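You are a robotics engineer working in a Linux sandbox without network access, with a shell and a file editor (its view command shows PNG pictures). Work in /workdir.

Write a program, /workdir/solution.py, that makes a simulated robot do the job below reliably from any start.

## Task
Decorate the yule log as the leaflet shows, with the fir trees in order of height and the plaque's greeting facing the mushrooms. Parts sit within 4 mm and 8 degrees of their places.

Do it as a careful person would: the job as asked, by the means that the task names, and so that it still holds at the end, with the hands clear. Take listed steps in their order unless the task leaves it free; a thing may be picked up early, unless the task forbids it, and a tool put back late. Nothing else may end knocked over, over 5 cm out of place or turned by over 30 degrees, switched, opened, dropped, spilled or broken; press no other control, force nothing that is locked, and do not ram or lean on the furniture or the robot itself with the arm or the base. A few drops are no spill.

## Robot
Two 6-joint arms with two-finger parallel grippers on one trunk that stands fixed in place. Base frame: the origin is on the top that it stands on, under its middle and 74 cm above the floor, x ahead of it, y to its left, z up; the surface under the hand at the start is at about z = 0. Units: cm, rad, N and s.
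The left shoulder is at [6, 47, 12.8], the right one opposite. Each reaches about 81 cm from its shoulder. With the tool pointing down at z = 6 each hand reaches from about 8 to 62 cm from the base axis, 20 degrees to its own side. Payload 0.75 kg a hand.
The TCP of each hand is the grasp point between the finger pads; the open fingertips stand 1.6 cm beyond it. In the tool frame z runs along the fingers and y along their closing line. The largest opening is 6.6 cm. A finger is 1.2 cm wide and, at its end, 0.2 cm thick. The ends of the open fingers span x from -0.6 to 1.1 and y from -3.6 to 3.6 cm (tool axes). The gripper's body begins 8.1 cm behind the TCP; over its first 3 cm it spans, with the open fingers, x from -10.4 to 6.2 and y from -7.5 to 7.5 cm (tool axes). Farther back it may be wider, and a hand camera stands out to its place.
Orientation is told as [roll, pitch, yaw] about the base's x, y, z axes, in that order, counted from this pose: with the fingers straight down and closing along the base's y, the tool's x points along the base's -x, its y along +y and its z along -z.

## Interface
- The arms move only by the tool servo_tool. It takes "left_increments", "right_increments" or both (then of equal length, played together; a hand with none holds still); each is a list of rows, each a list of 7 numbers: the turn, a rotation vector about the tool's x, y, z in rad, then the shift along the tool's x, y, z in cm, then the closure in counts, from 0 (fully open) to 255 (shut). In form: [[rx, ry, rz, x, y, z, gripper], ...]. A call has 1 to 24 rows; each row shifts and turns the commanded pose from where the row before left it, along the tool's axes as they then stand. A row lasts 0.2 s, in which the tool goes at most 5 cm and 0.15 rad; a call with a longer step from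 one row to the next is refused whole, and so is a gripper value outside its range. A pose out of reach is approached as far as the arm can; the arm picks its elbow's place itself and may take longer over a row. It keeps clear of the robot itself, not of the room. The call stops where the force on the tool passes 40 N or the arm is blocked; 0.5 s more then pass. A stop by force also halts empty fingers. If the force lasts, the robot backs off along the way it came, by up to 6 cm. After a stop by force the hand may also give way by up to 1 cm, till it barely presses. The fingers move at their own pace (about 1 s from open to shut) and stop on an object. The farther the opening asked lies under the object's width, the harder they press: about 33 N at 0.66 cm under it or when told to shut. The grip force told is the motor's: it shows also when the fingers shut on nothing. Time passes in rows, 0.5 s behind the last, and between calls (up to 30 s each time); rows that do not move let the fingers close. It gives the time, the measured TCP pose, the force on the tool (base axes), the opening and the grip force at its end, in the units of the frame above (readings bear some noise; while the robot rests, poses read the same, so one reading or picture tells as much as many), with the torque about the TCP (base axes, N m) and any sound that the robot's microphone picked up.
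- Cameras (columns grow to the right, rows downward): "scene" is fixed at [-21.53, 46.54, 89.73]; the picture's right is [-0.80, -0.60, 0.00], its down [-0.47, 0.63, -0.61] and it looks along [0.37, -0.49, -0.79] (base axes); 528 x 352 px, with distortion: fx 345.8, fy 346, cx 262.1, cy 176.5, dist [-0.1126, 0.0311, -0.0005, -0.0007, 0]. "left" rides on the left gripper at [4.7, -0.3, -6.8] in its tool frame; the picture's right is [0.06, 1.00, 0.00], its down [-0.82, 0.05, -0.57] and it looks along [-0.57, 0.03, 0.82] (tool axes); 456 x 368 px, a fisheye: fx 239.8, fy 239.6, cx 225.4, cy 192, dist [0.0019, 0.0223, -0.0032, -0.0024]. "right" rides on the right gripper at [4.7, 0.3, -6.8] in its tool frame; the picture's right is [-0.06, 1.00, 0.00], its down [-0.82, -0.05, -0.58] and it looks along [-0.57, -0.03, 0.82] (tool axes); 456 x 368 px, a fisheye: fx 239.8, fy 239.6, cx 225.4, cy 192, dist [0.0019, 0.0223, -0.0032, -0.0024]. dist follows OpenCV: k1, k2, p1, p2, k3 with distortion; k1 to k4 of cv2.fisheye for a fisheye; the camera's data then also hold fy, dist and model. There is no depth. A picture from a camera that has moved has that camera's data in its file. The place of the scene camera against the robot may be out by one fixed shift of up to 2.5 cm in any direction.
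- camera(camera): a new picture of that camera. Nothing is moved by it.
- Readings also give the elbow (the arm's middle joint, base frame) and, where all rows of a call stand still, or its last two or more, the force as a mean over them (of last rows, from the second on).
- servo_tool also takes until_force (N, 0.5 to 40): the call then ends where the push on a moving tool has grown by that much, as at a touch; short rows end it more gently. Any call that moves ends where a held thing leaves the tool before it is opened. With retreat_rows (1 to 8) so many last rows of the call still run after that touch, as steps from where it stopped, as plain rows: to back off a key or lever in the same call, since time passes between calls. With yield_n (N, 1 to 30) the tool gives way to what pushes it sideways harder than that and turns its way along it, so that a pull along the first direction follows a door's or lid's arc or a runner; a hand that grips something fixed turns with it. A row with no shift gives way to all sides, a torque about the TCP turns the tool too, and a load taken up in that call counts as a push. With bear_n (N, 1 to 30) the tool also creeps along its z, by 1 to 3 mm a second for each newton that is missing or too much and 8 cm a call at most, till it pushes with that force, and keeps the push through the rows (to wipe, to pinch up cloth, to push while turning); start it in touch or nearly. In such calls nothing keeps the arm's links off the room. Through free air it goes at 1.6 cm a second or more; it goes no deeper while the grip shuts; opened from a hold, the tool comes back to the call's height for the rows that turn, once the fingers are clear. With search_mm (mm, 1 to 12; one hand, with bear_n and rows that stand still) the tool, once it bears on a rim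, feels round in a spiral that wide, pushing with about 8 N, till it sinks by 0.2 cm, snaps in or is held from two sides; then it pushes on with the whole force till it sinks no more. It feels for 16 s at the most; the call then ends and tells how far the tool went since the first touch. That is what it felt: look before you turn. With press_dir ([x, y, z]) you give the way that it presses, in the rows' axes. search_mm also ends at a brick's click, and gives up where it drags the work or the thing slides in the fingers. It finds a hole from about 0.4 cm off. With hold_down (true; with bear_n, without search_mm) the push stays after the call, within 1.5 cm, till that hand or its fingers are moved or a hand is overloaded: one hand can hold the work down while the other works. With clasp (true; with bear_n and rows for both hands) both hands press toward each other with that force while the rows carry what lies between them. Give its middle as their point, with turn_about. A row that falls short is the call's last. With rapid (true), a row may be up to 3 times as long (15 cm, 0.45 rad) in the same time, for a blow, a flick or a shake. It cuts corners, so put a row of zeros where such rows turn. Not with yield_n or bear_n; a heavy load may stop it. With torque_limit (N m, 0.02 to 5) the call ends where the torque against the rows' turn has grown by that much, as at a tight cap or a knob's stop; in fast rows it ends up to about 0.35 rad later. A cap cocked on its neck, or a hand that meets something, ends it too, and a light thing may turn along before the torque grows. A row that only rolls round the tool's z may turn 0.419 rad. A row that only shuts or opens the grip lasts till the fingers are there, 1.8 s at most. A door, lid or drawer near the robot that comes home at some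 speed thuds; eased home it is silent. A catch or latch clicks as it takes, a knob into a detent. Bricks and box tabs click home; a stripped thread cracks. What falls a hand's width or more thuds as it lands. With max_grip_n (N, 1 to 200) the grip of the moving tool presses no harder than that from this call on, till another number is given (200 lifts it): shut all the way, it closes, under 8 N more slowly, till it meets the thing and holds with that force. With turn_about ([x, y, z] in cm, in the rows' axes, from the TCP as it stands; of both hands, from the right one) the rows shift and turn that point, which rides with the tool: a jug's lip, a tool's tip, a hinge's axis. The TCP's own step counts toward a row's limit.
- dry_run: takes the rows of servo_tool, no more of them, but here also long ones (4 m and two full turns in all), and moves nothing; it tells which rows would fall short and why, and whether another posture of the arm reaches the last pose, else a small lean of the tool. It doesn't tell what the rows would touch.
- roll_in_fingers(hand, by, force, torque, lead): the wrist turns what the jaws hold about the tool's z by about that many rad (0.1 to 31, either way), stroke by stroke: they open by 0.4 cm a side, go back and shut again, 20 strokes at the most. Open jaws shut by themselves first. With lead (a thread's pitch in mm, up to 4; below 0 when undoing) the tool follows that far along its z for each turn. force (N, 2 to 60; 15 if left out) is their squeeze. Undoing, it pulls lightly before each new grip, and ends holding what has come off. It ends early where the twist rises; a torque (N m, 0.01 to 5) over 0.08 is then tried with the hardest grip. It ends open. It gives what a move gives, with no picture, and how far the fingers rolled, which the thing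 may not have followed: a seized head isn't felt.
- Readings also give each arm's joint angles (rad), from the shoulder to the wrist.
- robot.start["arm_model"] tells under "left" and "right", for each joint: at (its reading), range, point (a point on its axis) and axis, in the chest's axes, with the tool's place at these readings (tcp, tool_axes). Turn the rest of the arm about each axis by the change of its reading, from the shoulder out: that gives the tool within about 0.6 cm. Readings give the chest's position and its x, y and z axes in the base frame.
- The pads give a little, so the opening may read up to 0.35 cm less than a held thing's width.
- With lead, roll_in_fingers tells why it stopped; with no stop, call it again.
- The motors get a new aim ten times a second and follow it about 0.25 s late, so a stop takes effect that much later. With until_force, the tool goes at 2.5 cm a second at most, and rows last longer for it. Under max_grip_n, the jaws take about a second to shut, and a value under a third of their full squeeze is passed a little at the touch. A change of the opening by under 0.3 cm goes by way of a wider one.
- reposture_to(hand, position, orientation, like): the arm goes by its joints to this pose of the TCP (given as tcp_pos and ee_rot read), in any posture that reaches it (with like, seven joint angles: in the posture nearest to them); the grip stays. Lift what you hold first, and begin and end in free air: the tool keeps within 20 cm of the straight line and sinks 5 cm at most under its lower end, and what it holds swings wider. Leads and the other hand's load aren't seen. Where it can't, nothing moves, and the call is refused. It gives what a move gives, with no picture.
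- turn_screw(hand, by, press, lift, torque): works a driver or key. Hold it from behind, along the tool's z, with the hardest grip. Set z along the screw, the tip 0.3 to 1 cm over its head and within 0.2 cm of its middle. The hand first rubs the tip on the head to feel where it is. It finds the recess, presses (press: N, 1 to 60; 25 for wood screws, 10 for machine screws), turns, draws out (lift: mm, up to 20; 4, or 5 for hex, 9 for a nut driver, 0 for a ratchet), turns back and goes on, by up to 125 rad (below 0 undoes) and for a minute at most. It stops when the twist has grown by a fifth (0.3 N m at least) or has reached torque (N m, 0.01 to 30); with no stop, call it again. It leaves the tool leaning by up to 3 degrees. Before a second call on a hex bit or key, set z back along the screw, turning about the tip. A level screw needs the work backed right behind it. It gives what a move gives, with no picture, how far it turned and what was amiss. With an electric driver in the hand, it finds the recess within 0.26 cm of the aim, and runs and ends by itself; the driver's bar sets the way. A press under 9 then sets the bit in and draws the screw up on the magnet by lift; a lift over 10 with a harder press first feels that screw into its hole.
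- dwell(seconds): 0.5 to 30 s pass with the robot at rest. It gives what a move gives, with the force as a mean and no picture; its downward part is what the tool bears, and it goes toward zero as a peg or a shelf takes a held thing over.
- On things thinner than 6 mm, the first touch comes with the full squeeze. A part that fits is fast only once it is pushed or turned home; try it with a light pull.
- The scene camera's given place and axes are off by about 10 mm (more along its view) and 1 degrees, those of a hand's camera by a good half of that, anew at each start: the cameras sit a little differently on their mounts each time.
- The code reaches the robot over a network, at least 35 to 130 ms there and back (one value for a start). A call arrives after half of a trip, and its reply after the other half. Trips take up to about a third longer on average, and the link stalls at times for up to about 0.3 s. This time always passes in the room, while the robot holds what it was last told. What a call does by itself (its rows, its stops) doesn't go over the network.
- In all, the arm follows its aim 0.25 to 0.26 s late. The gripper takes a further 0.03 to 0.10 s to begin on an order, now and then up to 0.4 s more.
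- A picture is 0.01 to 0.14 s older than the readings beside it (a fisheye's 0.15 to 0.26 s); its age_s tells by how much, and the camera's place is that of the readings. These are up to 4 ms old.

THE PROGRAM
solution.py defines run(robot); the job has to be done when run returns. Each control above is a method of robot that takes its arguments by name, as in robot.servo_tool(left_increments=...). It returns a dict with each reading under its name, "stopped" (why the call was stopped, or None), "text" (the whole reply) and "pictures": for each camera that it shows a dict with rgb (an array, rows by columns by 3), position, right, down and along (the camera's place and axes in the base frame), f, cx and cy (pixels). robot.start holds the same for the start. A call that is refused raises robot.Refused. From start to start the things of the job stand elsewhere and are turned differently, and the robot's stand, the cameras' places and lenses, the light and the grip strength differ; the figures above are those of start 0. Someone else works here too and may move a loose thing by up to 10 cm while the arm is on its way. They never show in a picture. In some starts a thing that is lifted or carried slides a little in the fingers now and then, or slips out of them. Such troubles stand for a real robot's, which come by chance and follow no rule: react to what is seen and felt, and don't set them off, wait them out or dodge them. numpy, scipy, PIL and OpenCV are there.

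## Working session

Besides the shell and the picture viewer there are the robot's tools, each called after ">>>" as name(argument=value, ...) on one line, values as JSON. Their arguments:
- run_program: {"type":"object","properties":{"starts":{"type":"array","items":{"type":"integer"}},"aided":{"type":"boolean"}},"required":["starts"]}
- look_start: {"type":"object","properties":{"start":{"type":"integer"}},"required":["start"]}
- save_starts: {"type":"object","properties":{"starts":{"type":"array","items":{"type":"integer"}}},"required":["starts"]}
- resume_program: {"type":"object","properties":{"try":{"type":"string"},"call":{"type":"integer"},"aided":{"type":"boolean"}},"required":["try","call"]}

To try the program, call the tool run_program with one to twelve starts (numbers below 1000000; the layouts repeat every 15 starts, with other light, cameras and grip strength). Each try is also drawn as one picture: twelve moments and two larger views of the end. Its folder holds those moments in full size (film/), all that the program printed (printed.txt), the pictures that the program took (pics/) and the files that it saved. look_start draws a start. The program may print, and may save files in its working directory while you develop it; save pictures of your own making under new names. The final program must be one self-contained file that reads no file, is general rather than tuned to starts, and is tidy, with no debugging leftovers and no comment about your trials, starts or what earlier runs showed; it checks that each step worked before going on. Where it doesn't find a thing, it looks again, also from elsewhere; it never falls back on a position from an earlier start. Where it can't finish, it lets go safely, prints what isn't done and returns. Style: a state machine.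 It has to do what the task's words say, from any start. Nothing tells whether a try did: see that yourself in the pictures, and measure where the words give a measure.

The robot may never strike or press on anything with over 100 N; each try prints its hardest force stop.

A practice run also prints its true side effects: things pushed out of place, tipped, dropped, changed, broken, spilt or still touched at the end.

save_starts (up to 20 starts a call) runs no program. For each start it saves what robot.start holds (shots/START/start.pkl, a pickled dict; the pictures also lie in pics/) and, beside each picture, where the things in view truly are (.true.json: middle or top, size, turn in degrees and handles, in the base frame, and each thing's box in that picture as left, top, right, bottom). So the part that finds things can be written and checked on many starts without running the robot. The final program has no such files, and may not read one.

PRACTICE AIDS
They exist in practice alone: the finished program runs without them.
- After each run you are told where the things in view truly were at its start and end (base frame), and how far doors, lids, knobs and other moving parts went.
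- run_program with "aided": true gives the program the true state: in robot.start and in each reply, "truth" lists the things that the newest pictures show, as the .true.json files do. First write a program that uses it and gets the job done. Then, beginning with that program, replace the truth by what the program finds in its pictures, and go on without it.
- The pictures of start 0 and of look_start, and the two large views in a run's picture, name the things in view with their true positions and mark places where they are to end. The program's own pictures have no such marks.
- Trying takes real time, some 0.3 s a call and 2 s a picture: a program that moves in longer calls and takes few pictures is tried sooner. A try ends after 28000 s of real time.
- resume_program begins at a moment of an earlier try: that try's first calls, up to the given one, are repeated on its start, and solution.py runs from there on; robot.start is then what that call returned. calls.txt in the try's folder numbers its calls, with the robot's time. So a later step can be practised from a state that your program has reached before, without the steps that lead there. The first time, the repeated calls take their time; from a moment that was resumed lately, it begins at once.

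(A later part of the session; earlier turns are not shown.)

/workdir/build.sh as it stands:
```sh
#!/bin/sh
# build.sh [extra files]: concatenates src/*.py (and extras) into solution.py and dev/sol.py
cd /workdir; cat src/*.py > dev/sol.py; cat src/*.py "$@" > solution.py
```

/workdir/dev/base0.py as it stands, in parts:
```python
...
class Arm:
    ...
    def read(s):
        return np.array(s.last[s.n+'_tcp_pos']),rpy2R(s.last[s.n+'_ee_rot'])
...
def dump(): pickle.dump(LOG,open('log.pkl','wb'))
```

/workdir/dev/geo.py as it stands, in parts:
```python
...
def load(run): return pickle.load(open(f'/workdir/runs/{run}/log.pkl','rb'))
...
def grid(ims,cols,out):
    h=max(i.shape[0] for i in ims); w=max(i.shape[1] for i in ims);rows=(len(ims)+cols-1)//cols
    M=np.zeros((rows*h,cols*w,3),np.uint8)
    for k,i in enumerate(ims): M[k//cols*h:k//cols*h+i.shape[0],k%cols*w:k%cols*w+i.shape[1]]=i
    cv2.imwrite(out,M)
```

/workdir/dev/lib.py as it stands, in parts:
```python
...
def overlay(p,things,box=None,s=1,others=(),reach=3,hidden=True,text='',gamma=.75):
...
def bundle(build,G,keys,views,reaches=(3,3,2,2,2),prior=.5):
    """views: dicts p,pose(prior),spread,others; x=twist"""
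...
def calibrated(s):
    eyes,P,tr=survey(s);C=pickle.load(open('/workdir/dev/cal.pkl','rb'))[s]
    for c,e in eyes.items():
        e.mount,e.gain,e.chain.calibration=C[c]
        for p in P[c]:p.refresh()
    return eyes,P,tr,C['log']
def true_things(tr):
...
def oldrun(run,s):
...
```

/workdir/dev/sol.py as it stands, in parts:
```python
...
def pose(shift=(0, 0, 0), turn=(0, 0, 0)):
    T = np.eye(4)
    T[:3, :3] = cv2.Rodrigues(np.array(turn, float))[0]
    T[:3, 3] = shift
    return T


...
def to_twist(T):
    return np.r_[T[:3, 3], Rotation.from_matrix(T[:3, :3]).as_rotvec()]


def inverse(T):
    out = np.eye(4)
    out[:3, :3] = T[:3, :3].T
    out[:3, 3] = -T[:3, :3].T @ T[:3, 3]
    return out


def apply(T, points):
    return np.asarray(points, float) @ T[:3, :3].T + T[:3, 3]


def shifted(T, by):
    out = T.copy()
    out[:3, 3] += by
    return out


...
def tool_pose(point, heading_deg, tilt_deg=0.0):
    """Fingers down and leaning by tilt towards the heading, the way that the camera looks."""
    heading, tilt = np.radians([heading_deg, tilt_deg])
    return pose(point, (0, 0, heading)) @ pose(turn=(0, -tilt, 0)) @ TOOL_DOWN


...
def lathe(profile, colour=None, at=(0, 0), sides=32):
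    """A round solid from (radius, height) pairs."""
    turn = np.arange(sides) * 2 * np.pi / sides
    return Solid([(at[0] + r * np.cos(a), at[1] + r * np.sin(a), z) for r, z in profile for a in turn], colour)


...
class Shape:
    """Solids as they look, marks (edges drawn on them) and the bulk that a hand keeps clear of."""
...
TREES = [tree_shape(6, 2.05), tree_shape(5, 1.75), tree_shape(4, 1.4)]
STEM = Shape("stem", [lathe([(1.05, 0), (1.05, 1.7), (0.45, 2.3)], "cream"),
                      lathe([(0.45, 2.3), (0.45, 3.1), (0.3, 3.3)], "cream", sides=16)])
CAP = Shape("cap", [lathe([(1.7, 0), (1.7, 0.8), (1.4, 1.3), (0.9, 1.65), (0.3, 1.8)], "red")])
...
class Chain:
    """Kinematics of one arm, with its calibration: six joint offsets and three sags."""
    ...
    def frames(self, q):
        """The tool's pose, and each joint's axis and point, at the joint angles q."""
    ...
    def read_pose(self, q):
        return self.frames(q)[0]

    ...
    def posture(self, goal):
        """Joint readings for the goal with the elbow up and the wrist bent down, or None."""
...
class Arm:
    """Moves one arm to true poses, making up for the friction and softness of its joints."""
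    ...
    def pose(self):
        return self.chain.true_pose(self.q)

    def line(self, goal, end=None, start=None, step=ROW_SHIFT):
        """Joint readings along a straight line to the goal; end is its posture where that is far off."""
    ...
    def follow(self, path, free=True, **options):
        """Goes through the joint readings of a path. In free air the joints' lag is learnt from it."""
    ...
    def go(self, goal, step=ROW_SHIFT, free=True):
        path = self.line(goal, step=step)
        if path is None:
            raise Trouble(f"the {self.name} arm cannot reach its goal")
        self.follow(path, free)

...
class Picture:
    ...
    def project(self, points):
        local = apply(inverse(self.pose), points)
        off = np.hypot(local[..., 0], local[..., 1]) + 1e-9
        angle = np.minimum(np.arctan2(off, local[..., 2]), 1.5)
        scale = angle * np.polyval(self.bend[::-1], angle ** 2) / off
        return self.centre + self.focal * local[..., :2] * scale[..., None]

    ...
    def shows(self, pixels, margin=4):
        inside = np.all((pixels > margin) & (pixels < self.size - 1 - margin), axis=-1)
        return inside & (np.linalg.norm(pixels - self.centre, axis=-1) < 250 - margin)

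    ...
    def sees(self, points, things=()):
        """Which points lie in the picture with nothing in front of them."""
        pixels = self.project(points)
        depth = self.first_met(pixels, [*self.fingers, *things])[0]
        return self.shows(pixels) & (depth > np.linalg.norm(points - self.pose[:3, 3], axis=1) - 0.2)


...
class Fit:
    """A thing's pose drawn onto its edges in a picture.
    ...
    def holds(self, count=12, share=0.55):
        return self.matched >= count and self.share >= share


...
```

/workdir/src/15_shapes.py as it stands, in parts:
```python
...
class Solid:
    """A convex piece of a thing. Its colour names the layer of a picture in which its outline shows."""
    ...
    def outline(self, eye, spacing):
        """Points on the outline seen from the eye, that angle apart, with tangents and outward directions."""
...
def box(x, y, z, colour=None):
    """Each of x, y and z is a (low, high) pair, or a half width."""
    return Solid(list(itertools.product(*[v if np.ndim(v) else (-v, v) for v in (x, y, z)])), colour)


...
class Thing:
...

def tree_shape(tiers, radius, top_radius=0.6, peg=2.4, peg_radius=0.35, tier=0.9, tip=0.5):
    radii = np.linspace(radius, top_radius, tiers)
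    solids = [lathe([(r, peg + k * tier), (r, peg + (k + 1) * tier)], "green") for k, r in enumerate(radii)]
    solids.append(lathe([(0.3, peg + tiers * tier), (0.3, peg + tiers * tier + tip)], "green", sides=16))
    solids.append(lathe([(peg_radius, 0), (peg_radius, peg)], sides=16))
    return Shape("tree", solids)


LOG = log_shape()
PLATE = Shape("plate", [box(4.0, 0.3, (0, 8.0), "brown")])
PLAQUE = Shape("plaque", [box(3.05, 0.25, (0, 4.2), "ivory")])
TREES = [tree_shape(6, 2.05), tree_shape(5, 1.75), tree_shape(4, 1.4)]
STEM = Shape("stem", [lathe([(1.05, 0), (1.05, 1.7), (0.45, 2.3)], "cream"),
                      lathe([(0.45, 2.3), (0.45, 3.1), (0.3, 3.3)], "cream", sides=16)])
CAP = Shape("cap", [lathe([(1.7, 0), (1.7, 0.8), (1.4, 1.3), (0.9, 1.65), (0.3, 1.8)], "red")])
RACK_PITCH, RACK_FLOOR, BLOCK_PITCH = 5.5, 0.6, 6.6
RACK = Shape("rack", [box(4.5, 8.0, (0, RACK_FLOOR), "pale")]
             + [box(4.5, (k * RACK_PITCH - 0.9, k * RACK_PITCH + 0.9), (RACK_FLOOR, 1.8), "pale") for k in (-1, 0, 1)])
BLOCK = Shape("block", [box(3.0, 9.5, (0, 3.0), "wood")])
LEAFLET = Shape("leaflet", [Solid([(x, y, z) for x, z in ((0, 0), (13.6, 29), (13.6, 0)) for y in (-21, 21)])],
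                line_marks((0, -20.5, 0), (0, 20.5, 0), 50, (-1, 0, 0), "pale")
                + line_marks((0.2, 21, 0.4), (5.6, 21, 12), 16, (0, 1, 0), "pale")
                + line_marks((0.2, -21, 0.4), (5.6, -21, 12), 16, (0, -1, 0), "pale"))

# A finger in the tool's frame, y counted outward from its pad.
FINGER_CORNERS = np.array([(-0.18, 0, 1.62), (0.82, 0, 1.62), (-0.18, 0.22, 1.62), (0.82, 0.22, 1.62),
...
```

View /workdir/view/a.png

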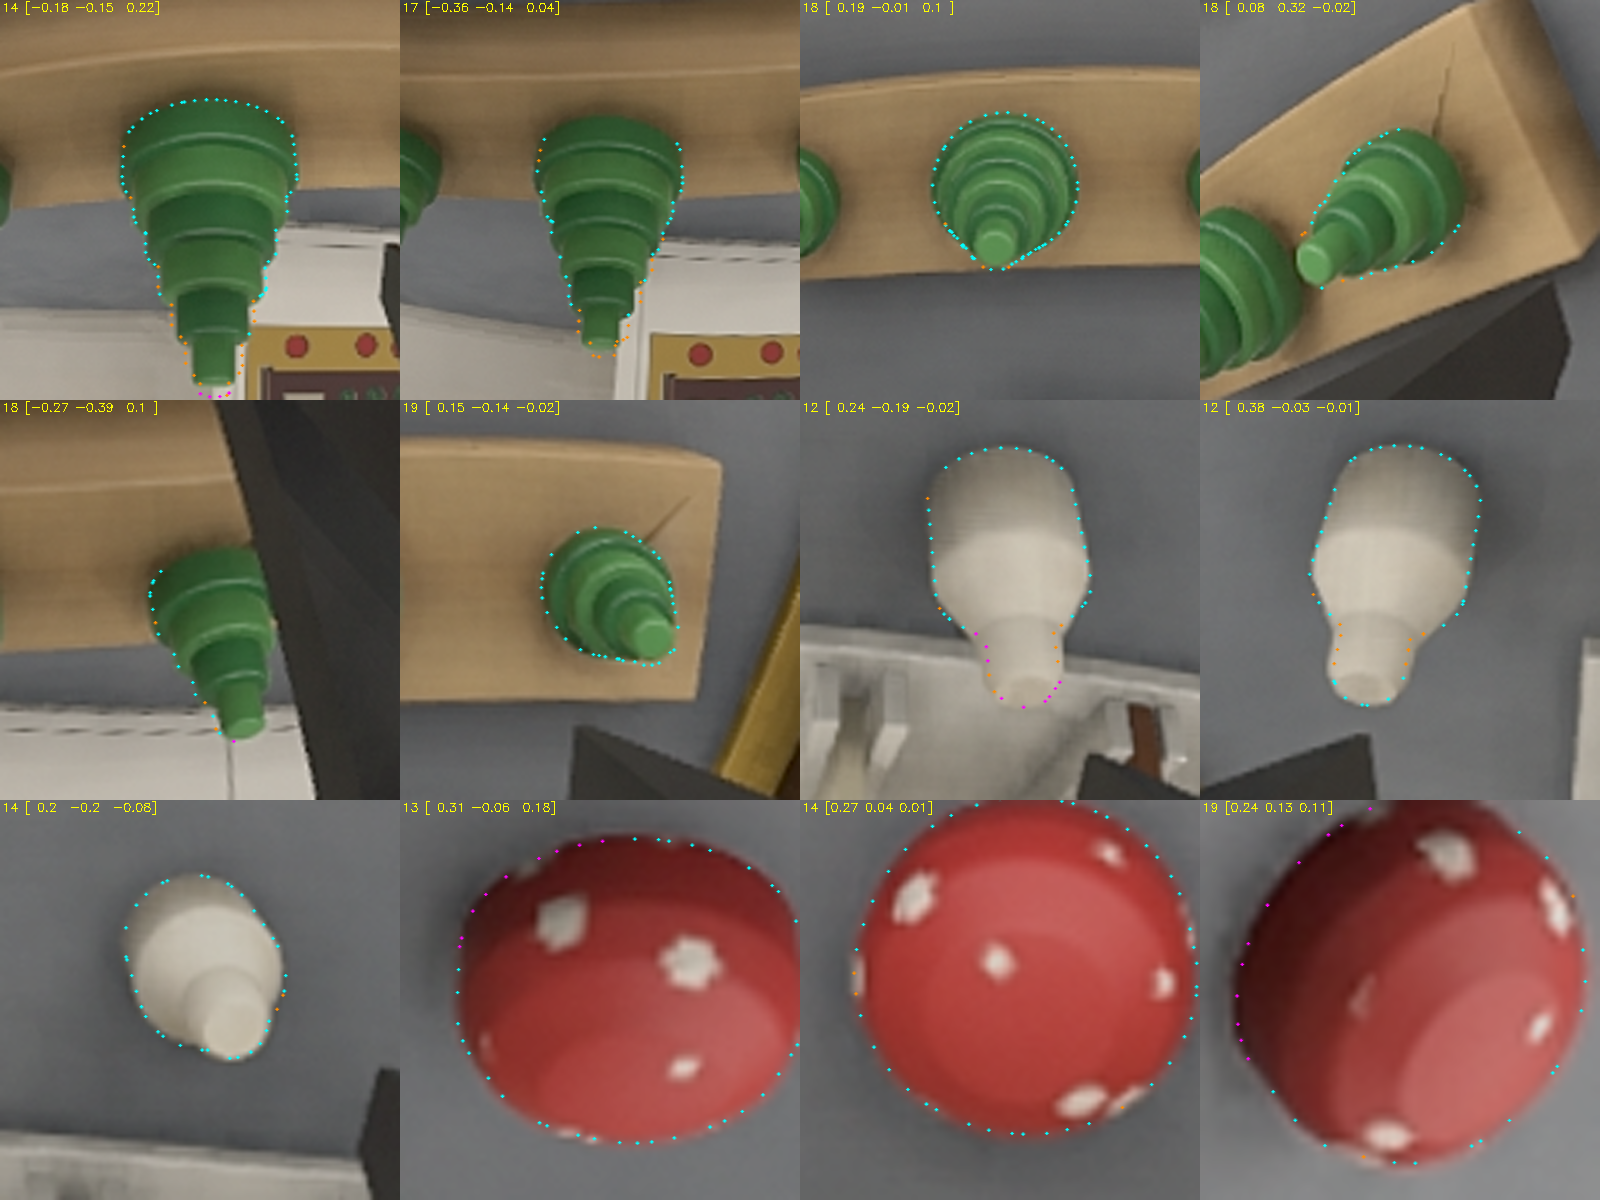

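```bash
cd /workdir; sed -i 's|"red": lambda: .*|"red": lambda: ramp(warm - 0.5 * yellow, 0.15, 0.55) * ramp(rgb[..., 0] / TABLE_GREY, 0.2, 0.45),|' src/28_colour.py; ./build.sh; cd dev; cat > t7.py <<'E'
from lib import *
P,T=oldrun('004_start7',7);SETS=[(P,T)]
for s in(7,1,10):
    e,Q,tr,lg=calibrated(s);SETS.append((Q['left']+Q['right'],true_things(tr)))
def views(sh,far=40):
    V=[]
    for P,T in SETS:
        for p in P:
            for t in T:
                if t.shape is sh and p.sees(apply(t.pose,[[0,0,sh.height+.1]]),[o for o in T if o is not t]).all() and p.shows(p.project(t.middle),25) and np.linalg.norm(t.middle-p.pose[:3,3])<far:
                    o=[o for o in T if o is not t];f=Fit(p,t,(.5,.5,.1,.003,.003,.003),others=o)
                    if f.holds(10,.5):V.append(dict(p=p,pose=t.pose,x=f.twist,spread=(.5,.5,.1,.004,.004,.004),others=o))
    print(len(V),'views');return V
def tree(g,n):
    z=[2.4]+[g[f'z{k}'] for k in range(n)]
    return Shape('tree',[lathe([(g[f'r{k}'],z[k]),(g[f'r{k}'],z[k+1])],'green') for k in range(n)])
stem=lambda g:Shape('stem',[lathe([(g['r0'],0),(g['r'],.15),(g['r'],g['z1']),(g['n'],g['z2'])],'cream'),lathe([(g['n'],g['z2']),(g['n'],g['z3']),(g['t'],g['h'])],'cream')])
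cap=lambda g:Shape('cap',[lathe([(g['r'],0),(g['r'],g['z1']),(g['r2'],g['z2']),(g['r3'],g['h'])],'red')])
if __name__=='__main__':
    for sh,n,H in zip(TREES,(6,5,4),(8.3,7.4,6.5)):
        G={**{f'r{k}':r for k,r in enumerate(np.linspace(sh.radius,.45,n))},**{f'z{k}':2.4+(H-2.4)*(k+1)/n for k in range(n)}};bundle(lambda g:tree(g,n),G,list(G),views(sh),(4,3,3,2,2),.1)
    G=dict(r0=1.0,r=1.05,z1=1.7,n=.55,z2=2.4,z3=3.1,t=.4,h=3.3);bundle(stem,G,list(G),views(STEM,30),(4,3,3,2,2),.05)
    G=dict(r=1.7,z1=.8,r2=1.35,z2=1.45,r3=.8,h=1.8);bundle(cap,G,list(G),views(CAP,30),(4,3,3,2,2),.05)
E
python3 t7.py
```

```text
13 views
med 0.17 r0=2.048(0.012) r1=1.743(0.023) r2=1.406(0.030) r3=1.074(0.032) r4=0.757(0.018) r5=0.405(0.025) z0=3.540(0.056) z1=4.382(0.078) z2=5.377(0.069) z3=6.292(0.049) z4=7.236(0.044) z5=8.143(0.043)
8 views
med 0.171 r0=1.727(0.017) r1=1.404(0.049) r2=1.081(0.039) r3=0.747(0.040) r4=0.426(0.035) z0=3.518(0.068) z1=4.410(0.080) z2=5.394(0.071) z3=6.286(0.083) z4=7.190(0.072)
20 views
med 0.175 r0=1.392(0.014) r1=1.109(0.024) r2=0.743(0.029) r3=0.425(0.027) z0=3.587(0.061) z1=4.357(0.062) z2=5.401(0.054) z3=6.249(0.061)
11 views
med 0.158 r0=0.956(0.022) r=1.036(0.007) z1=1.619(0.032) n=0.523(0.012) z2=2.500(0.038) z3=3.031(0.035) t=0.395(0.021) h=3.293(0.025)
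5 views
med 0.135 r=1.697(0.012) z1=0.823(0.037) r2=1.414(0.024) z2=1.411(0.027) r3=0.798(0.050) h=1.788(0.050)
```

```bash
cd /workdir
python3 - <<'E'
s=open('src/15_shapes.py').read()
a=s.index("def tree_shape");b=s.index("LOG = log_shape")
s=s[:a]+'''def tree_shape(tiers):
    radii = 0.42 + 0.327 * np.arange(tiers)[::-1]
    levels = np.r_[PEG, 3.5 + 0.935 * np.arange(tiers)]
    solids = [lathe([(r, low), (r, high)], "green") for r, low, high in zip(radii, levels, levels[1:])]
    solids.append(lathe([(0.35, 0), (0.35, PEG)], sides=16))
    return Shape("tree", solids, bulk=[lathe([(radii[0], PEG), (radii[0], levels[1]), (0.42, levels[-1])], sides=12),
                                       solids[-1]])


PEG = 2.4
'''+s[b:]
s=s.replace("TREES = [tree_shape(6, 2.05), tree_shape(5, 1.75), tree_shape(4, 1.4)]","TREES = [tree_shape(tiers) for tiers in (6, 5, 4)]")
a=s.index("STEM = Shape");b=s.index("RACK_PITCH,")
s=s[:a]+'''STEM = Shape("stem", [lathe([(0.96, 0), (1.04, 0.15), (1.04, 1.62), (0.52, 2.5)], "cream"),
                      lathe([(0.52, 2.5), (0.52, 3.03), (0.39, 3.3)], "cream", sides=16)])
CAP = Shape("cap", [lathe([(1.7, 0), (1.7, 0.82), (1.41, 1.41), (0.8, 1.8)], "red")])
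'''+s[b:]
open('src/15_shapes.py','w').write(s)
E
./build.sh; cd dev; cat >> lib.py <<'E'
def wire(im,p,t,box=(0,0),s=1,col=(0,255,0)):
    eye=apply(inverse(t.pose),p.pose[:3,3])
    for so in t.shape.solids:
        for u in p.project(apply(t.pose,so.outline(eye,3/240/s)[0])):
            if abs(u).max()<600: cv2.circle(im,tuple(np.round((u-box[:2]+.5)*s-.5).astype(int).tolist()),0 if s<2 else 1,col,-1)
    return im
E
cat > t8.py <<'E'
from lib import *
e,P,tr,lg=calibrated(7);T=true_things(tr);Q,_=oldrun('004_start7',7)
FIX=Thing(Shape('f',[lathe([(5.5,0),(5.5,5)]),lathe([(3,5),(3,40)]),lathe([(11,0),(11,2)],at=(6,47),sides=16),lathe([(6.5,2),(6.5,8)],at=(6,47)),lathe([(11,0),(11,2)],at=(6,-47),sides=16),lathe([(6.5,2),(6.5,8)],at=(6,-47))]))
ims=[]
for p in(P['left'][0],P['left'][3],P['left'][6],P['right'][2]):
    im=overlay(p,[],s=2,gamma=.55);wire(im,p,FIX,s=2)
    for t in T:
        if t.shape in(LEAFLET,RACK,BLOCK):wire(im,p,t,s=2,col=(255,0,255))
    for t in p.fingers:wire(im,p,t,s=2,col=(0,0,255))
    ims.append(im)
grid(ims,2,'../view/a.png')
print(pickle.load(open('../shots/7/start.pkl','rb'))['pictures']['left']['along'].tolist())
E
python3 t8.py
```

```text
[0.5698, 0.0417, -0.8207]
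```

View /workdir/view/a.png

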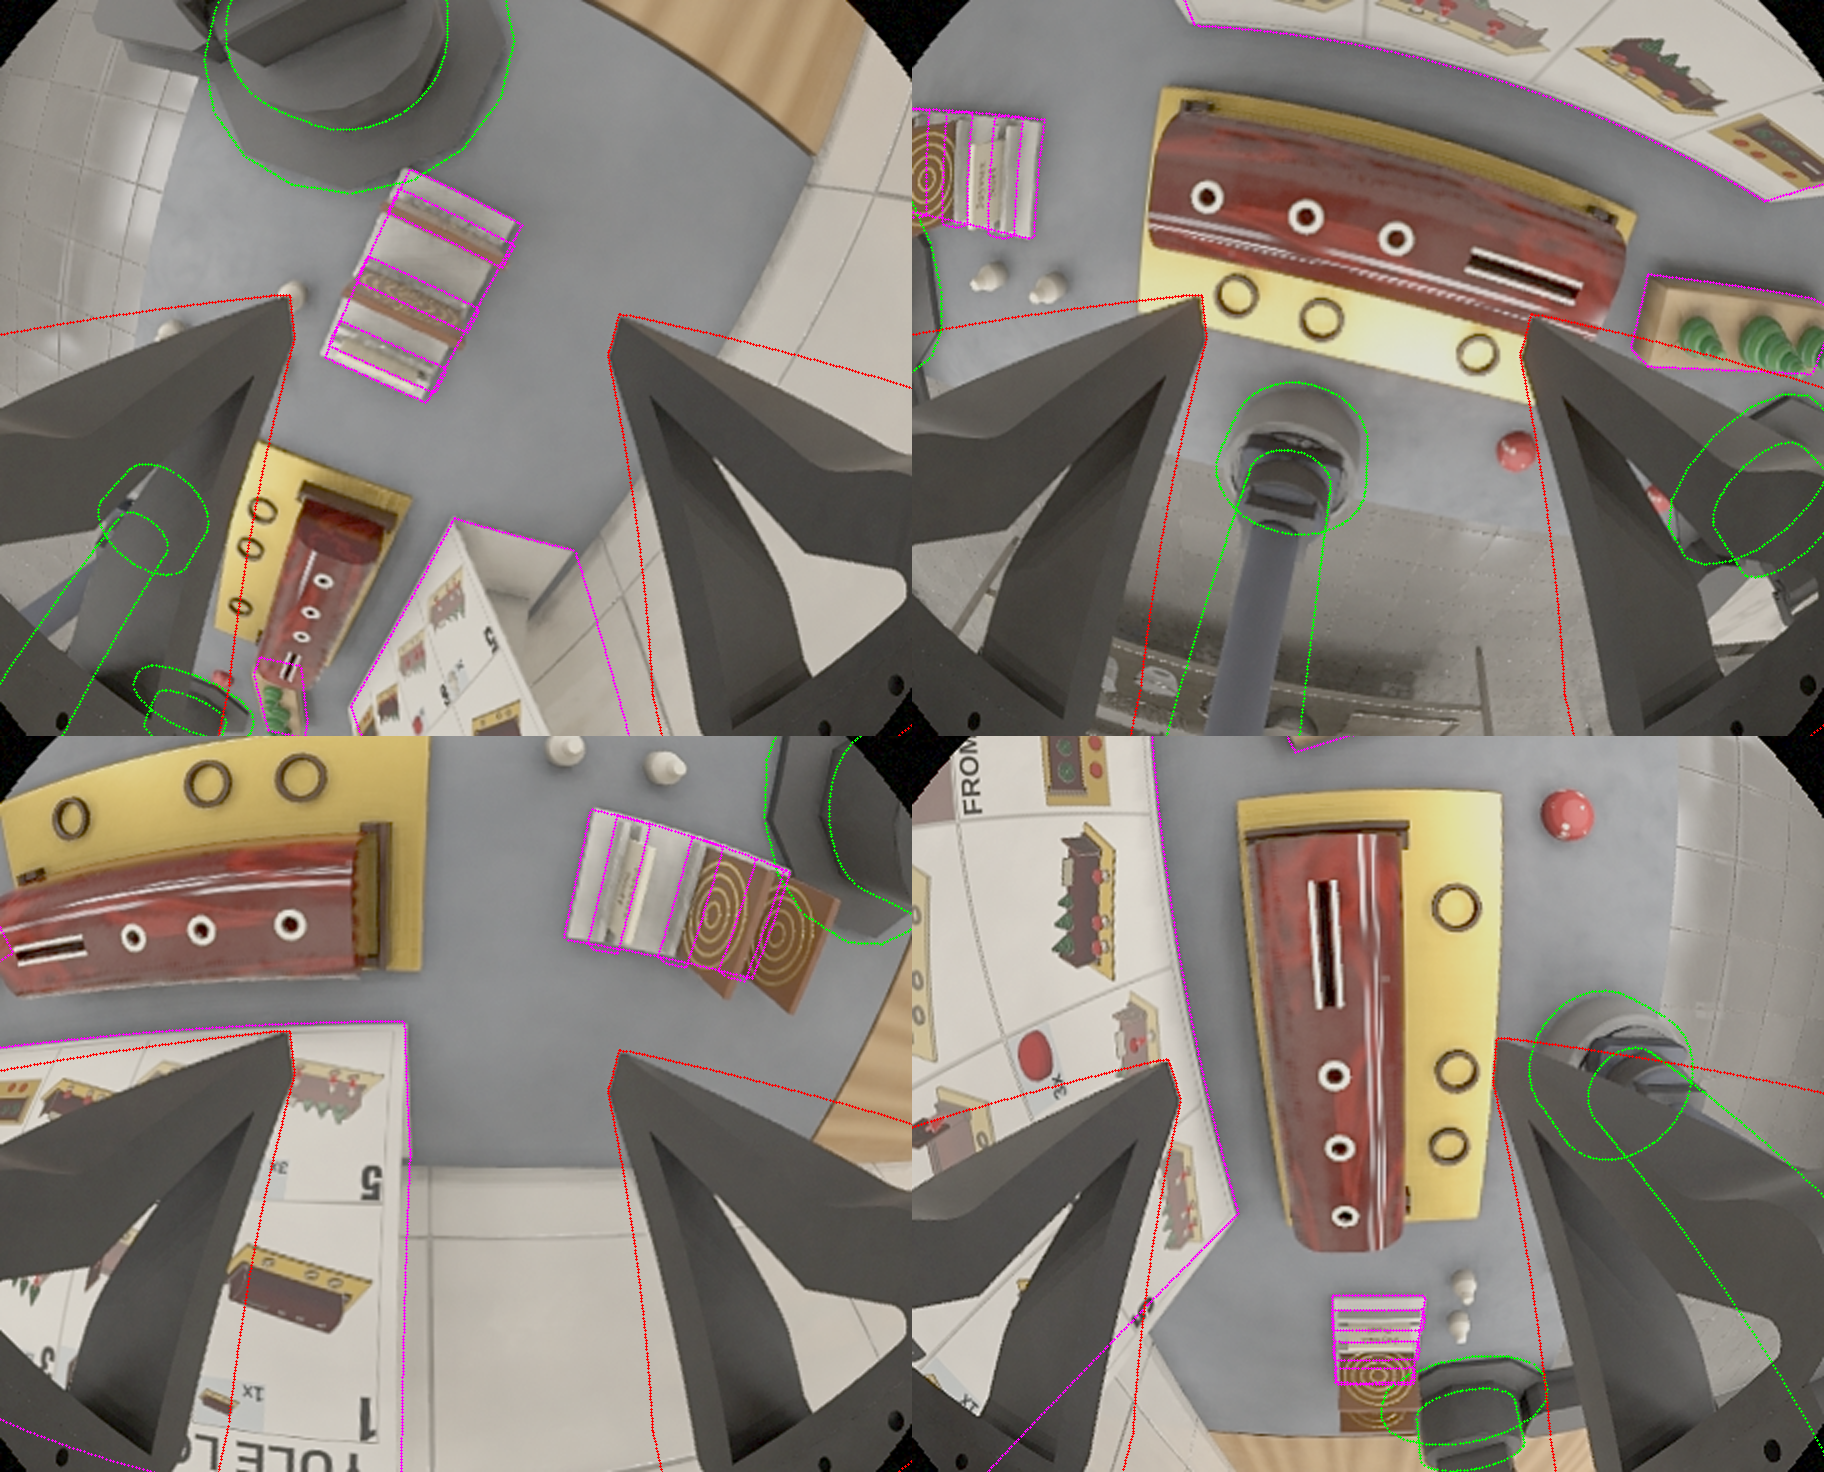

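```bash
cd /workdir; python3 - <<'E'
s=open('src/15_shapes.py').read()
a=s.index('# A finger in');b=s.index('PALM = ')
s=s[:a]+'''# A finger in the tool's frame, y counted outward from its pad: the wedge, then the root.
FINGER_TIP = np.array([0.32, 0.0, 1.6])
FINGER_WAIST = [(1.8, 0, -3), (1.8, 2.35, -3), (-2.0, 0.3, -3), (-2.0, 2.5, -3)]
FINGER_PIECES = [FINGER_WAIST + list(itertools.product((-0.18, 0.82), (0, 0.2), (1.62,))),
                 FINGER_WAIST + [(2.7, 0, -4), (2.7, 2.9, -4), (-3.0, 0.4, -4.5), (-3.0, 2.9, -4.5),
                                 (2.2, 0, -6.3), (2.2, 3, -6.3), (-2.6, 0.4, -7), (-2.6, 3, -7)]]
FINGERS = {side: Shape("finger", [Solid(np.multiply(piece, (1, side, 1))) for piece in FINGER_PIECES])
           for side in (-1, 1)}
'''+s[b:]
open('src/15_shapes.py','w').write(s)
E
cat > dev/exp6.py <<'E'

import pickle
def travel(A,T):
    q=A.chain.posture(T);p=A.line(T,q);A.follow(p)
def run(robot):
    L,R=Arm(robot,'left'),Arm(robot,'right')
    for A,s in((L,1),(R,-1)):
        A.go(shifted(A.pose,[-7,0,4]));travel(A,tool_pose([18,30*s,26],-50*s,0))
    out=[];texts={}
    def probe(A,T,via):
        q=A.chain.posture(T);q1=A.chain.posture(via)
        if q is None or q1 is None:return '.'
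        p=A.line(via,q1)
        if p is None: return ':'
        P=[A.chain.read_pose(x) for x in [A.aim]+p[1::3]+[q1,q]];S=[to_twist(inverse(a)@b) for a,b in zip(P,P[1:])]
        r=robot.dry_run(**{A.name+'_increments':[[*map(float,s[3:]),*map(float,s[:3]),0] for s in S]});t=r['text'].split('truth')[0][:400]
        out.append((A.name,T,q,t,len(S)))
        if 'every row' in t:return 'O'
        texts[t[-60:]]=t;return 'x'
    for xy in((2.9,-34.5),(0.1,-34.2),(10.9,-32.7),(14.2,-35),(3.6,-13.4)):
        for t in(-15,0,15,30):
            print(xy,t,''.join(probe(R,tool_pose([*xy,2],h,t),tool_pose([xy[0]+1,xy[1]+3,12],h,t)) for h in range(-90,270,20)))
    for xy in((2,8.3),(11.4,.3),(11.4,-10.7)):
        for t in(0,15,30):
            print(xy,t,''.join(probe(L,tool_pose([*xy,3],h,t),tool_pose([xy[0]+1,xy[1]+2,14],h,t)) for h in range(-270,90,20)))
    for t in list(texts.values())[:8]:print(t)
    pickle.dump((robot.start,out),open('log.pkl','wb'))
E
./build.sh dev/exp6.py
```

```text
(no output)
```

>>> run_program(starts=[7])

```text
start 7: the program ran to its end; ended at 63 s after 465 calls; force stops 0; side effects: none; picture: runs/008_start7/film.png
truly, at the start (base frame, cm): chocolate end plate middle [17.7, 37.2, 4.6], turned -93.0 degrees; chocolate end plate middle [17.4, 31.7, 4.6], turned -93.0 degrees; greeting plaque middle [17.1, 26.2, 2.7], turned -3.0 degrees; tall fir tree middle [20.2, -31.2, 4.8], turned 104.0 degrees; medium fir tree middle [21.8, -37.6, 4.3], turned 104.0 degrees; small fir tree middle [18.6, -24.8, 3.9], turned 104.0 degrees; mushroom stem middle [-0.5, 20.9, 1.7], turned 126.0 degrees; mushroom cap middle [4.1, -17.2, 0.9], turned 68.0 degrees; mushroom stem middle [9.0, 27.8, 1.7], turned 121.0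 degrees; mushroom cap middle [10.9, -32.7, 0.9], turned 52.0 degrees; mushroom stem middle [9.1, 21.5, 1.7], turned 118.0 degrees; mushroom cap middle [2.4, -34.3, 0.9], turned 88.0 degrees; yule log leaflet middle [36.2, -8.0, 14.5], turned -88.0 degrees; yule log middle [16.5, -2.2, 3.8], turned -90.0 degrees; tree block middle [20.2, -31.2, 1.5], turned -76.0 degrees; chocolate rack middle [17.4, 31.7, 0.9], turned -93.0 degrees
truly, at the end (base frame, cm): chocolate end plate middle [17.7, 37.2, 4.6], turned -93.0 degrees; chocolate end plate middle [17.4, 31.7, 4.6], turned -93.0 degrees; greeting plaque middle [17.1, 26.2, 2.7], turned -3.0 degrees; tall fir tree middle [20.2, -31.2, 4.8], turned 104.0 degrees; medium fir tree middle [21.8, -37.6, 4.3], turned 104.0 degrees; small fir tree middle [18.6, -24.8, 3.9], turned 104.0 degrees; mushroom stem middle [-0.5, 20.9, 1.7], turned 126.0 degrees; mushroom cap middle [4.1, -17.2, 0.9], turned 68.0 degrees; mushroom stem middle [9.0, 27.8, 1.7], turned 121.0 degrees; mushroom cap middle [10.9, -32.7, 0.9], turned 52.0 degrees; mushroom stem middle [9.1, 21.5, 1.7], turned 118.0 degrees; mushroom cap middle [2.4, -34.3, 0.9], turned 88.0 degrees; tree block middle [20.2, -31.2, 1.5], turned -76.0 degrees; chocolate rack middle [17.4, 31.7, 0.9], turned -93.0 degrees; yule log leaflet middle [36.2, -8.0, 14.5], turned -88.0 degrees; yule log middle [16.5, -2.2, 3.8], turned -90.0 degrees
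.7) 0 OxxxxxxOOOxxxxxxx.
(10.9, -32.7) 15 OOxxxxxxxxxxxxxxO.
(10.9, -32.7) 30 .OOxxxxx.xxxxxxOO.
(14.2, -35) -15 xxxxxxOOOOxxxxxxxx
(14.2, -35) 0 xxxxxxxOOxxxxxxx.x
(14.2, -35) 15 OxxxxxxxxxxxxxxO..
(14.2, -35) 30 OOxxxxx..xxxxxxO..
(3.6, -13.4) -15 .OOOOOOOOxxxxOOOOO
(3.6, -13.4) 0 .OOOOOOOOOOOOOOOOO
(3.6, -13.4) 15 .OOOOOOOOOOOOOOOOO
(3.6, -13.4) 30 .OOOOOOOO..OOOOOOO
(2, 8.3) 0 .OxxxxxxxxOxxxxxOO
(2, 8.3) 15 .xxxxxxxxOOxxxxxxx
(2, 8.3) 30 .xxxxxOOO.Oxxxxxxx
(11.4, 0.3) 0 .OOOOxOOOOOOOOOOOO
(11.4, 0.3) 15 .OOOOOOOOOOOOOOOOO
(11.4, 0.3) 30 .OOOOOOOOOOOOxxOOO
(11.4, -10.7) 0 .OOOOOOOOOOOOOOOOO
(11.4, -10.7) 15 .....OOOOOOOOO....
(11.4, -10.7) 30 .....OOOOOOOOx....
right hand would fall short: row 4 (row 4: the arm would meet the robot's body; short by 3.3 cm and 0.0 rad; no clear posture reaches the last pose from here; it does with the tool turned by [-0.524, 0.0, 0.0] rad about the base axes)
left hand would fall short: row 6 (row 6: the arm would meet the robot's body; short by 7.1 cm and 0.0 rad; no clear posture reaches the last pose from here)
right hand would fall short: row 7 (row 7: the arm would meet the robot's body; short by 3.3 cm and 0.0 rad; no clear posture reaches the last pose from here; it does with the tool turned by [-0.244, -0.105, 0.035] rad about the base axes)
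right hand would fall short: row 7 (row 7: the arm would meet the robot's body; short by 4.8 cm and 0.0 rad; no clear posture reaches the last pose from here; it does with the tool turned by [-0.489, 0.175, 0.0] rad about the base axes)
right hand would fall short: row 3 (row 3: the arm would meet the robot's body; short by 1.2 cm and 0.0 rad; no clear posture reaches the last pose from here; it does with the tool turned by [-0.192, -0.192, 0.0] rad about the base axes)
right hand would fall short: row 4 (row 4: the arm would meet the robot's body; short by 2.9 cm and 0.0 rad; no clear posture reaches the last pose from here; it does with the tool turned by [-0.105, -0.244, 0.0] rad about the base axes)
right hand would fall short: row 6 (row 6: the arm would meet the robot's body; short by 4.8 cm and 0.0 rad; no clear posture reaches the last pose from here; it does with the tool turned by [-0.471, -0.227, -0.017] rad about the base axes)
right hand would fall short: row 4 (row 4: the arm would meet the robot's body; short by 1.9 cm and 0.0 rad; no clear posture reaches the last pose from here; it does with the tool turned by [-0.262, 0.017, -0.052] rad about the base axes)
```

```bash
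cd /workdir; head -29 runs/008_start7/printed.txt; cd dev; cat > t9.py <<'E'
from lib import *
import re
st,out=pickle.load(open('../runs/008_start7/log.pkl','rb'))
ch={c:Chain(st,c) for c in('left','right')}
rows=[]
for c,T,q,t,n in out:
    ok='every row' in t
    if not ok and 'no clear posture' not in t: continue
    rows.append((c,T,q,ok))
print(len(out),len(rows),sum(r[3] for r in rows))
for c,T,q,ok in rows:
    if c=='right' and abs(T[0,3]-10.9)<.1 and T[2,2]<-.95:print(ok,q.round(2),end=' | ')
pickle.dump((st,rows),open('self.pkl','wb'))
E
python3 t9.py | cut -c1-2500
```

```text
(2.9, -34.5) -15 xxxxxxxxxOOxxxxxxx
(2.9, -34.5) 0 ..xxxxxxxxxxxxxxxx
(2.9, -34.5) 15 ..xxxxxxxxxxxxxxxx
(2.9, -34.5) 30 ..xxxxxxx...xxxxxO
(0.1, -34.2) -15 x.xxxxxxxOOOxxxxxx
(0.1, -34.2) 0 x.xxxxxxxxOxxxxxxx
(0.1, -34.2) 15 O.Oxxxxxxxxxxxxxxx
(0.1, -34.2) 30 O..Oxxxxxx..xxxxxx
(10.9, -32.7) -15 xxxxxxxOOOOxxxxxx.
(10.9, -32.7) 0 OxxxxxxOOOxxxxxxx.
(10.9, -32.7) 15 OOxxxxxxxxxxxxxxO.
(10.9, -32.7) 30 .OOxxxxx.xxxxxxOO.
(14.2, -35) -15 xxxxxxOOOOxxxxxxxx
(14.2, -35) 0 xxxxxxxOOxxxxxxx.x
(14.2, -35) 15 OxxxxxxxxxxxxxxO..
(14.2, -35) 30 OOxxxxx..xxxxxxO..
(3.6, -13.4) -15 .OOOOOOOOxxxxOOOOO
(3.6, -13.4) 0 .OOOOOOOOOOOOOOOOO
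(3.6, -13.4) 15 .OOOOOOOOOOOOOOOOO
(3.6, -13.4) 30 .OOOOOOOO..OOOOOOO
(2, 8.3) 0 .OxxxxxxxxOxxxxxOO
(2, 8.3) 15 .xxxxxxxxOOxxxxxxx
(2, 8.3) 30 .xxxxxOOO.Oxxxxxxx
(11.4, 0.3) 0 .OOOOxOOOOOOOOOOOO
(11.4, 0.3) 15 .OOOOOOOOOOOOOOOOO
(11.4, 0.3) 30 .OOOOOOOOOOOOxxOOO
(11.4, -10.7) 0 .OOOOOOOOOOOOOOOOO
(11.4, -10.7) 15 .....OOOOOOOOO....
(11.4, -10.7) 30 .....OOOOOOOOx....
461 458 191
False [ 1.08 -0.62  2.89  0.21  0.64  2.5 ] | False [ 0.96 -0.55  2.86  0.33  0.71  1.94] | False [ 0.9  -0.47  2.81  0.37  0.78  1.51] | False [ 0.9  -0.39  2.76  0.35  0.84  1.17] | False [ 0.93 -0.32  2.71  0.3   0.9   0.9 ] | False [ 0.99 -0.27  2.66  0.24  0.94  0.66] | False [ 1.06 -0.23  2.63  0.16  0.98  0.43] | True [ 1.15 -0.2   2.6   0.08  1.    0.22] | True [ 1.24 -0.2   2.59  0.    1.    0.01] | True [ 1.33 -0.2   2.6  -0.08  1.   -0.2 ] | True [ 1.41 -0.22  2.62 -0.15  0.98 -0.41] | False [ 1.49 -0.26  2.66 -0.23  0.95 -0.63] | False [ 1.55 -0.31  2.7  -0.29  0.9  -0.87] | False [ 1.58 -0.38  2.75 -0.35  0.85 -1.14] | False [ 1.59 -0.46  2.81 -0.37  0.79 -1.47] | False [ 1.54 -0.54  2.86 -0.34  0.72 -1.88] | False [ 1.42 -0.61  2.89 -0.23  0.65 -2.43] | True [ 1.24 -0.41  2.75  0.    0.81  2.81] | False [ 1.24 -0.41  2.75  0.    0.81  2.46] | False [ 1.24 -0.41  2.75  0.    0.81  2.11] | False [ 1.24 -0.41  2.75  0.    0.81  1.76] | False [ 1.24 -0.41  2.75  0.    0.81  1.41] | False [ 1.24 -0.41  2.75  0.    0.81  1.07] | False [ 1.24 -0.41  2.75  0.    0.81  0.72] | True [ 1.24 -0.41  2.75  0.    0.81  0.37] | True [ 1.24 -0.41  2.75  0.    0.81  0.02] | True [ 1.24 -0.41  2.75 -0.    0.81 -0.33] | False [ 1.24 -0.41  2.75 -0.    0.81 -0.68] | False [ 1.24 -0.41  2.75 -0.    0.81 -1.03] | False [ 1.24 -0.41  2.75 -0.    0.81 -1.38] | False [ 1.24 -0.41  2.75 -0.    0.81 -1.72] | False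 [ 1.24 -0.41  2.75 -0.    0.81 -2.07] | False [ 1.24 -0.41  2.75 -0.    0.81 -2.42] | False [ 1.24 -0.41  2.75 -0.    0.81 -2.77] | True [ 1.32 -0.2   2.6  -0.07  1.    2.94] | True [ 1.41 -0.22  2.62 -0.15  0.98  2.73] | False [ 1.49 -0.26  2.66 -0.23  0.95  2.51] | False [ 1.55 -0.31  2.7  -0.29  0.9   2.27] | False [ 1.58 -0.38  2.75 -0.34  0.85  2.  ] | False [ 1.59 -0.46  2.81 -0.37  0.79  1.67] | False [ 1.54 -0.54  2.86 -0.34  0.72  1.26] | False [ 1.42 -0.61  2.89 -0.22  0.65  0.71] | False [ 1.25 -0.64  2.9  -0.01  0.62  0.04] | False [ 1.08 -0.62  2.89  0.2   0.64 -0.64] | False [ 0.96 -0.55  2.86  0.33  0.71 -1.2 ] | False [ 0.9  -0.47  2.81  0.37  0.78 -1.63] | False [ 0.9  -0.39  2.76  0.35  0.84 -1.96] | False [ 0.93 -0.32  2.71  0.3   0.9  -2.24] | False [ 0.99 -0.27  2.66  0.23  0.94 -2.48] | False [ 1.07 -0.23  2.63  0.16  0.97 -2.71] | True [ 1.15 -0.2   2.6   0.08  1.   -2.92] | 
```

```bash
cd /workdir/dev; cat > t10.py <<'E'
from lib import *
from scipy.optimize import differential_evolution
st,rows=pickle.load(open('self.pkl','rb'));ch={c:Chain(st,c) for c in('left','right')}
print(ch['right'].points,ch['right'].frames(rows[100][2])[2])
def pts(x,y,z,s=1.): 
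    g=[np.linspace(*(v if np.ndim(v) else(-v,v)),max(2,int(np.ptp(v if np.ndim(v) else(-v,v))/s)+1)) for v in(x,y,z)];return np.array(list(itertools.product(*g)))
parts=dict(bar=pts((-2.2,2.2),7.6,(-9.5,-7)),body=pts(3,3,(-20,-9),1.5),fing=np.vstack([s.corners+(0,k*3.3,0) for k,f in FINGERS.items() for s in f.solids]),stalk=pts((3,6.2),1,(-8.8,-6.8)))
def seg(P,a,b):
    t=np.clip((P-a)@(b-a)/((b-a)@(b-a)),0,1);return np.linalg.norm(P-a-t[:,None]*(b-a),axis=1).min()
for c in('right','left'):
    R=[r for r in rows if r[0]==c and (c=='left' or r[1][1,3]<-20)];y=np.array([r[3] for r in R]);F={}
    for _,T,q,ok in R:
        T,ax,J=ch[c].frames(q)
        for n,P in parts.items():
            W=apply(T,P)
            for m,(a,b) in (dict(base5=(J[1]*[1,1,0],J[1]*[1,1,0]+[0,0,5]),base=(J[1]*[1,1,0],J[1]),sh=(J[1]-.01,J[1]),up=(J[1],J[2]),fore=(J[2],J[2]+.4*(J[4]-J[2]))) if c=='right' else dict(mast=(np.zeros(3),np.r_[0,0,60.]),m13=(np.zeros(3),np.r_[0,0,13.]),m5=(np.zeros(3),np.r_[0,0,4.]))).items():
                F.setdefault((n,m),[]).append(seg(W,a,b))
        if c=='left':F.setdefault(('fore','mast'),[]).append(seg(np.linspace(J[2],J[4],30),np.zeros(3),np.r_[0,0,60.]))
    print(c,len(y),y.sum())
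    for k,v in F.items():
        v=np.array(v);m=np.sort(v[y])[:3];print(k,'ok min',m,'fails explained',(v[~y]<m[1]).sum(),'/',(~y).sum())
E
python3 t10.py
```

```text
[[  6.01 -47.01   8.01]
 [  6.01 -47.01  12.81]
 [ 13.81 -37.51  40.82]
 [ 26.05 -22.61  46.14]
 [ 32.17 -15.16  48.8 ]
 [ 32.11 -15.23  38.33]] [[  6.01 -47.01   8.01]
 [  6.01 -47.01  12.81]
 [  7.8  -49.24  43.26]
 [ -0.72 -38.62  28.62]
 [ -4.99 -33.3   21.29]
 [ -2.32 -33.77  11.18]]
right 259 37
('bar', 'base5') ok min [11.6  11.69 12.4 ] fails explained 209 / 222
('bar', 'base') ok min [10.82 10.92 11.62] fails explained 209 / 222
('bar', 'sh') ok min [11.42 11.51 11.94] fails explained 211 / 222
('bar', 'up') ok min [11.42 11.51 11.94] fails explained 211 / 222
('bar', 'fore') ok min [22.35 22.36 22.36] fails explained 1 / 222
('body', 'base5') ok min [12.59 12.62 12.86] fails explained 151 / 222
('body', 'base') ok min [11.06 11.1  11.37] fails explained 157 / 222
('body', 'sh') ok min [11.07 11.11 11.38] fails explained 152 / 222
('body', 'up') ok min [11.07 11.11 11.38] fails explained 152 / 222
('body', 'fore') ok min [14.64 14.69 14.8 ] fails explained 19 / 222
('fing', 'base5') ok min [10.17 10.35 10.41] fails explained 204 / 222
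('fing', 'base') ok min [ 9.88 10.06 10.39] fails explained 201 / 222
('fing', 'sh') ok min [11.27 11.43 11.72] fails explained 201 / 222
('fing', 'up') ok min [11.27 11.43 11.72] fails explained 201 / 222
('fing', 'fore') ok min [24.17 24.18 24.19] fails explained 0 / 222
('stalk', 'base5') ok min [8.73 9.11 9.13] fails explained 32 / 222
('stalk', 'base') ok min [7.86 8.28 8.3 ] fails explained 28 / 222
('stalk', 'sh') ok min [8.11 8.52 8.54] fails explained 19 / 222
('stalk', 'up') ok min [8.11 8.52 8.54] fails explained 19 / 222
('stalk', 'fore') ok min [22.64 22.64 22.68] fails explained 0 / 222
left 135 92
('bar', 'mast') ok min [1.3  1.4  2.84] fails explained 18 / 43
('bar', 'm13') ok min [1.3  1.4  2.84] fails explained 18 / 43
('bar', 'm5') ok min [4.51 4.61 5.12] fails explained 5 / 43
('body', 'mast') ok min [2.44 2.68 2.95] fails explained 8 / 43
('body', 'm13') ok min [2.53 3.   4.46] fails explained 8 / 43
('body', 'm5') ok min [6.52 6.61 7.68] fails explained 4 / 43
('fing', 'mast') ok min [3.33 3.36 4.24] fails explained 27 / 43
('fing', 'm13') ok min [3.33 3.36 4.24] fails explained 27 / 43
('fing', 'm5') ok min [4.04 4.13 4.55] fails explained 24 / 43
('stalk', 'mast') ok min [2.28 3.09 3.15] fails explained 6 / 43
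('stalk', 'm13') ok min [2.28 3.09 3.15] fails explained 6 / 43
('stalk', 'm5') ok min [4.95 5.35 5.36] fails explained 7 / 43
('fore', 'mast') ok min [3.06 3.11 5.05] fails explained 3 / 43
```

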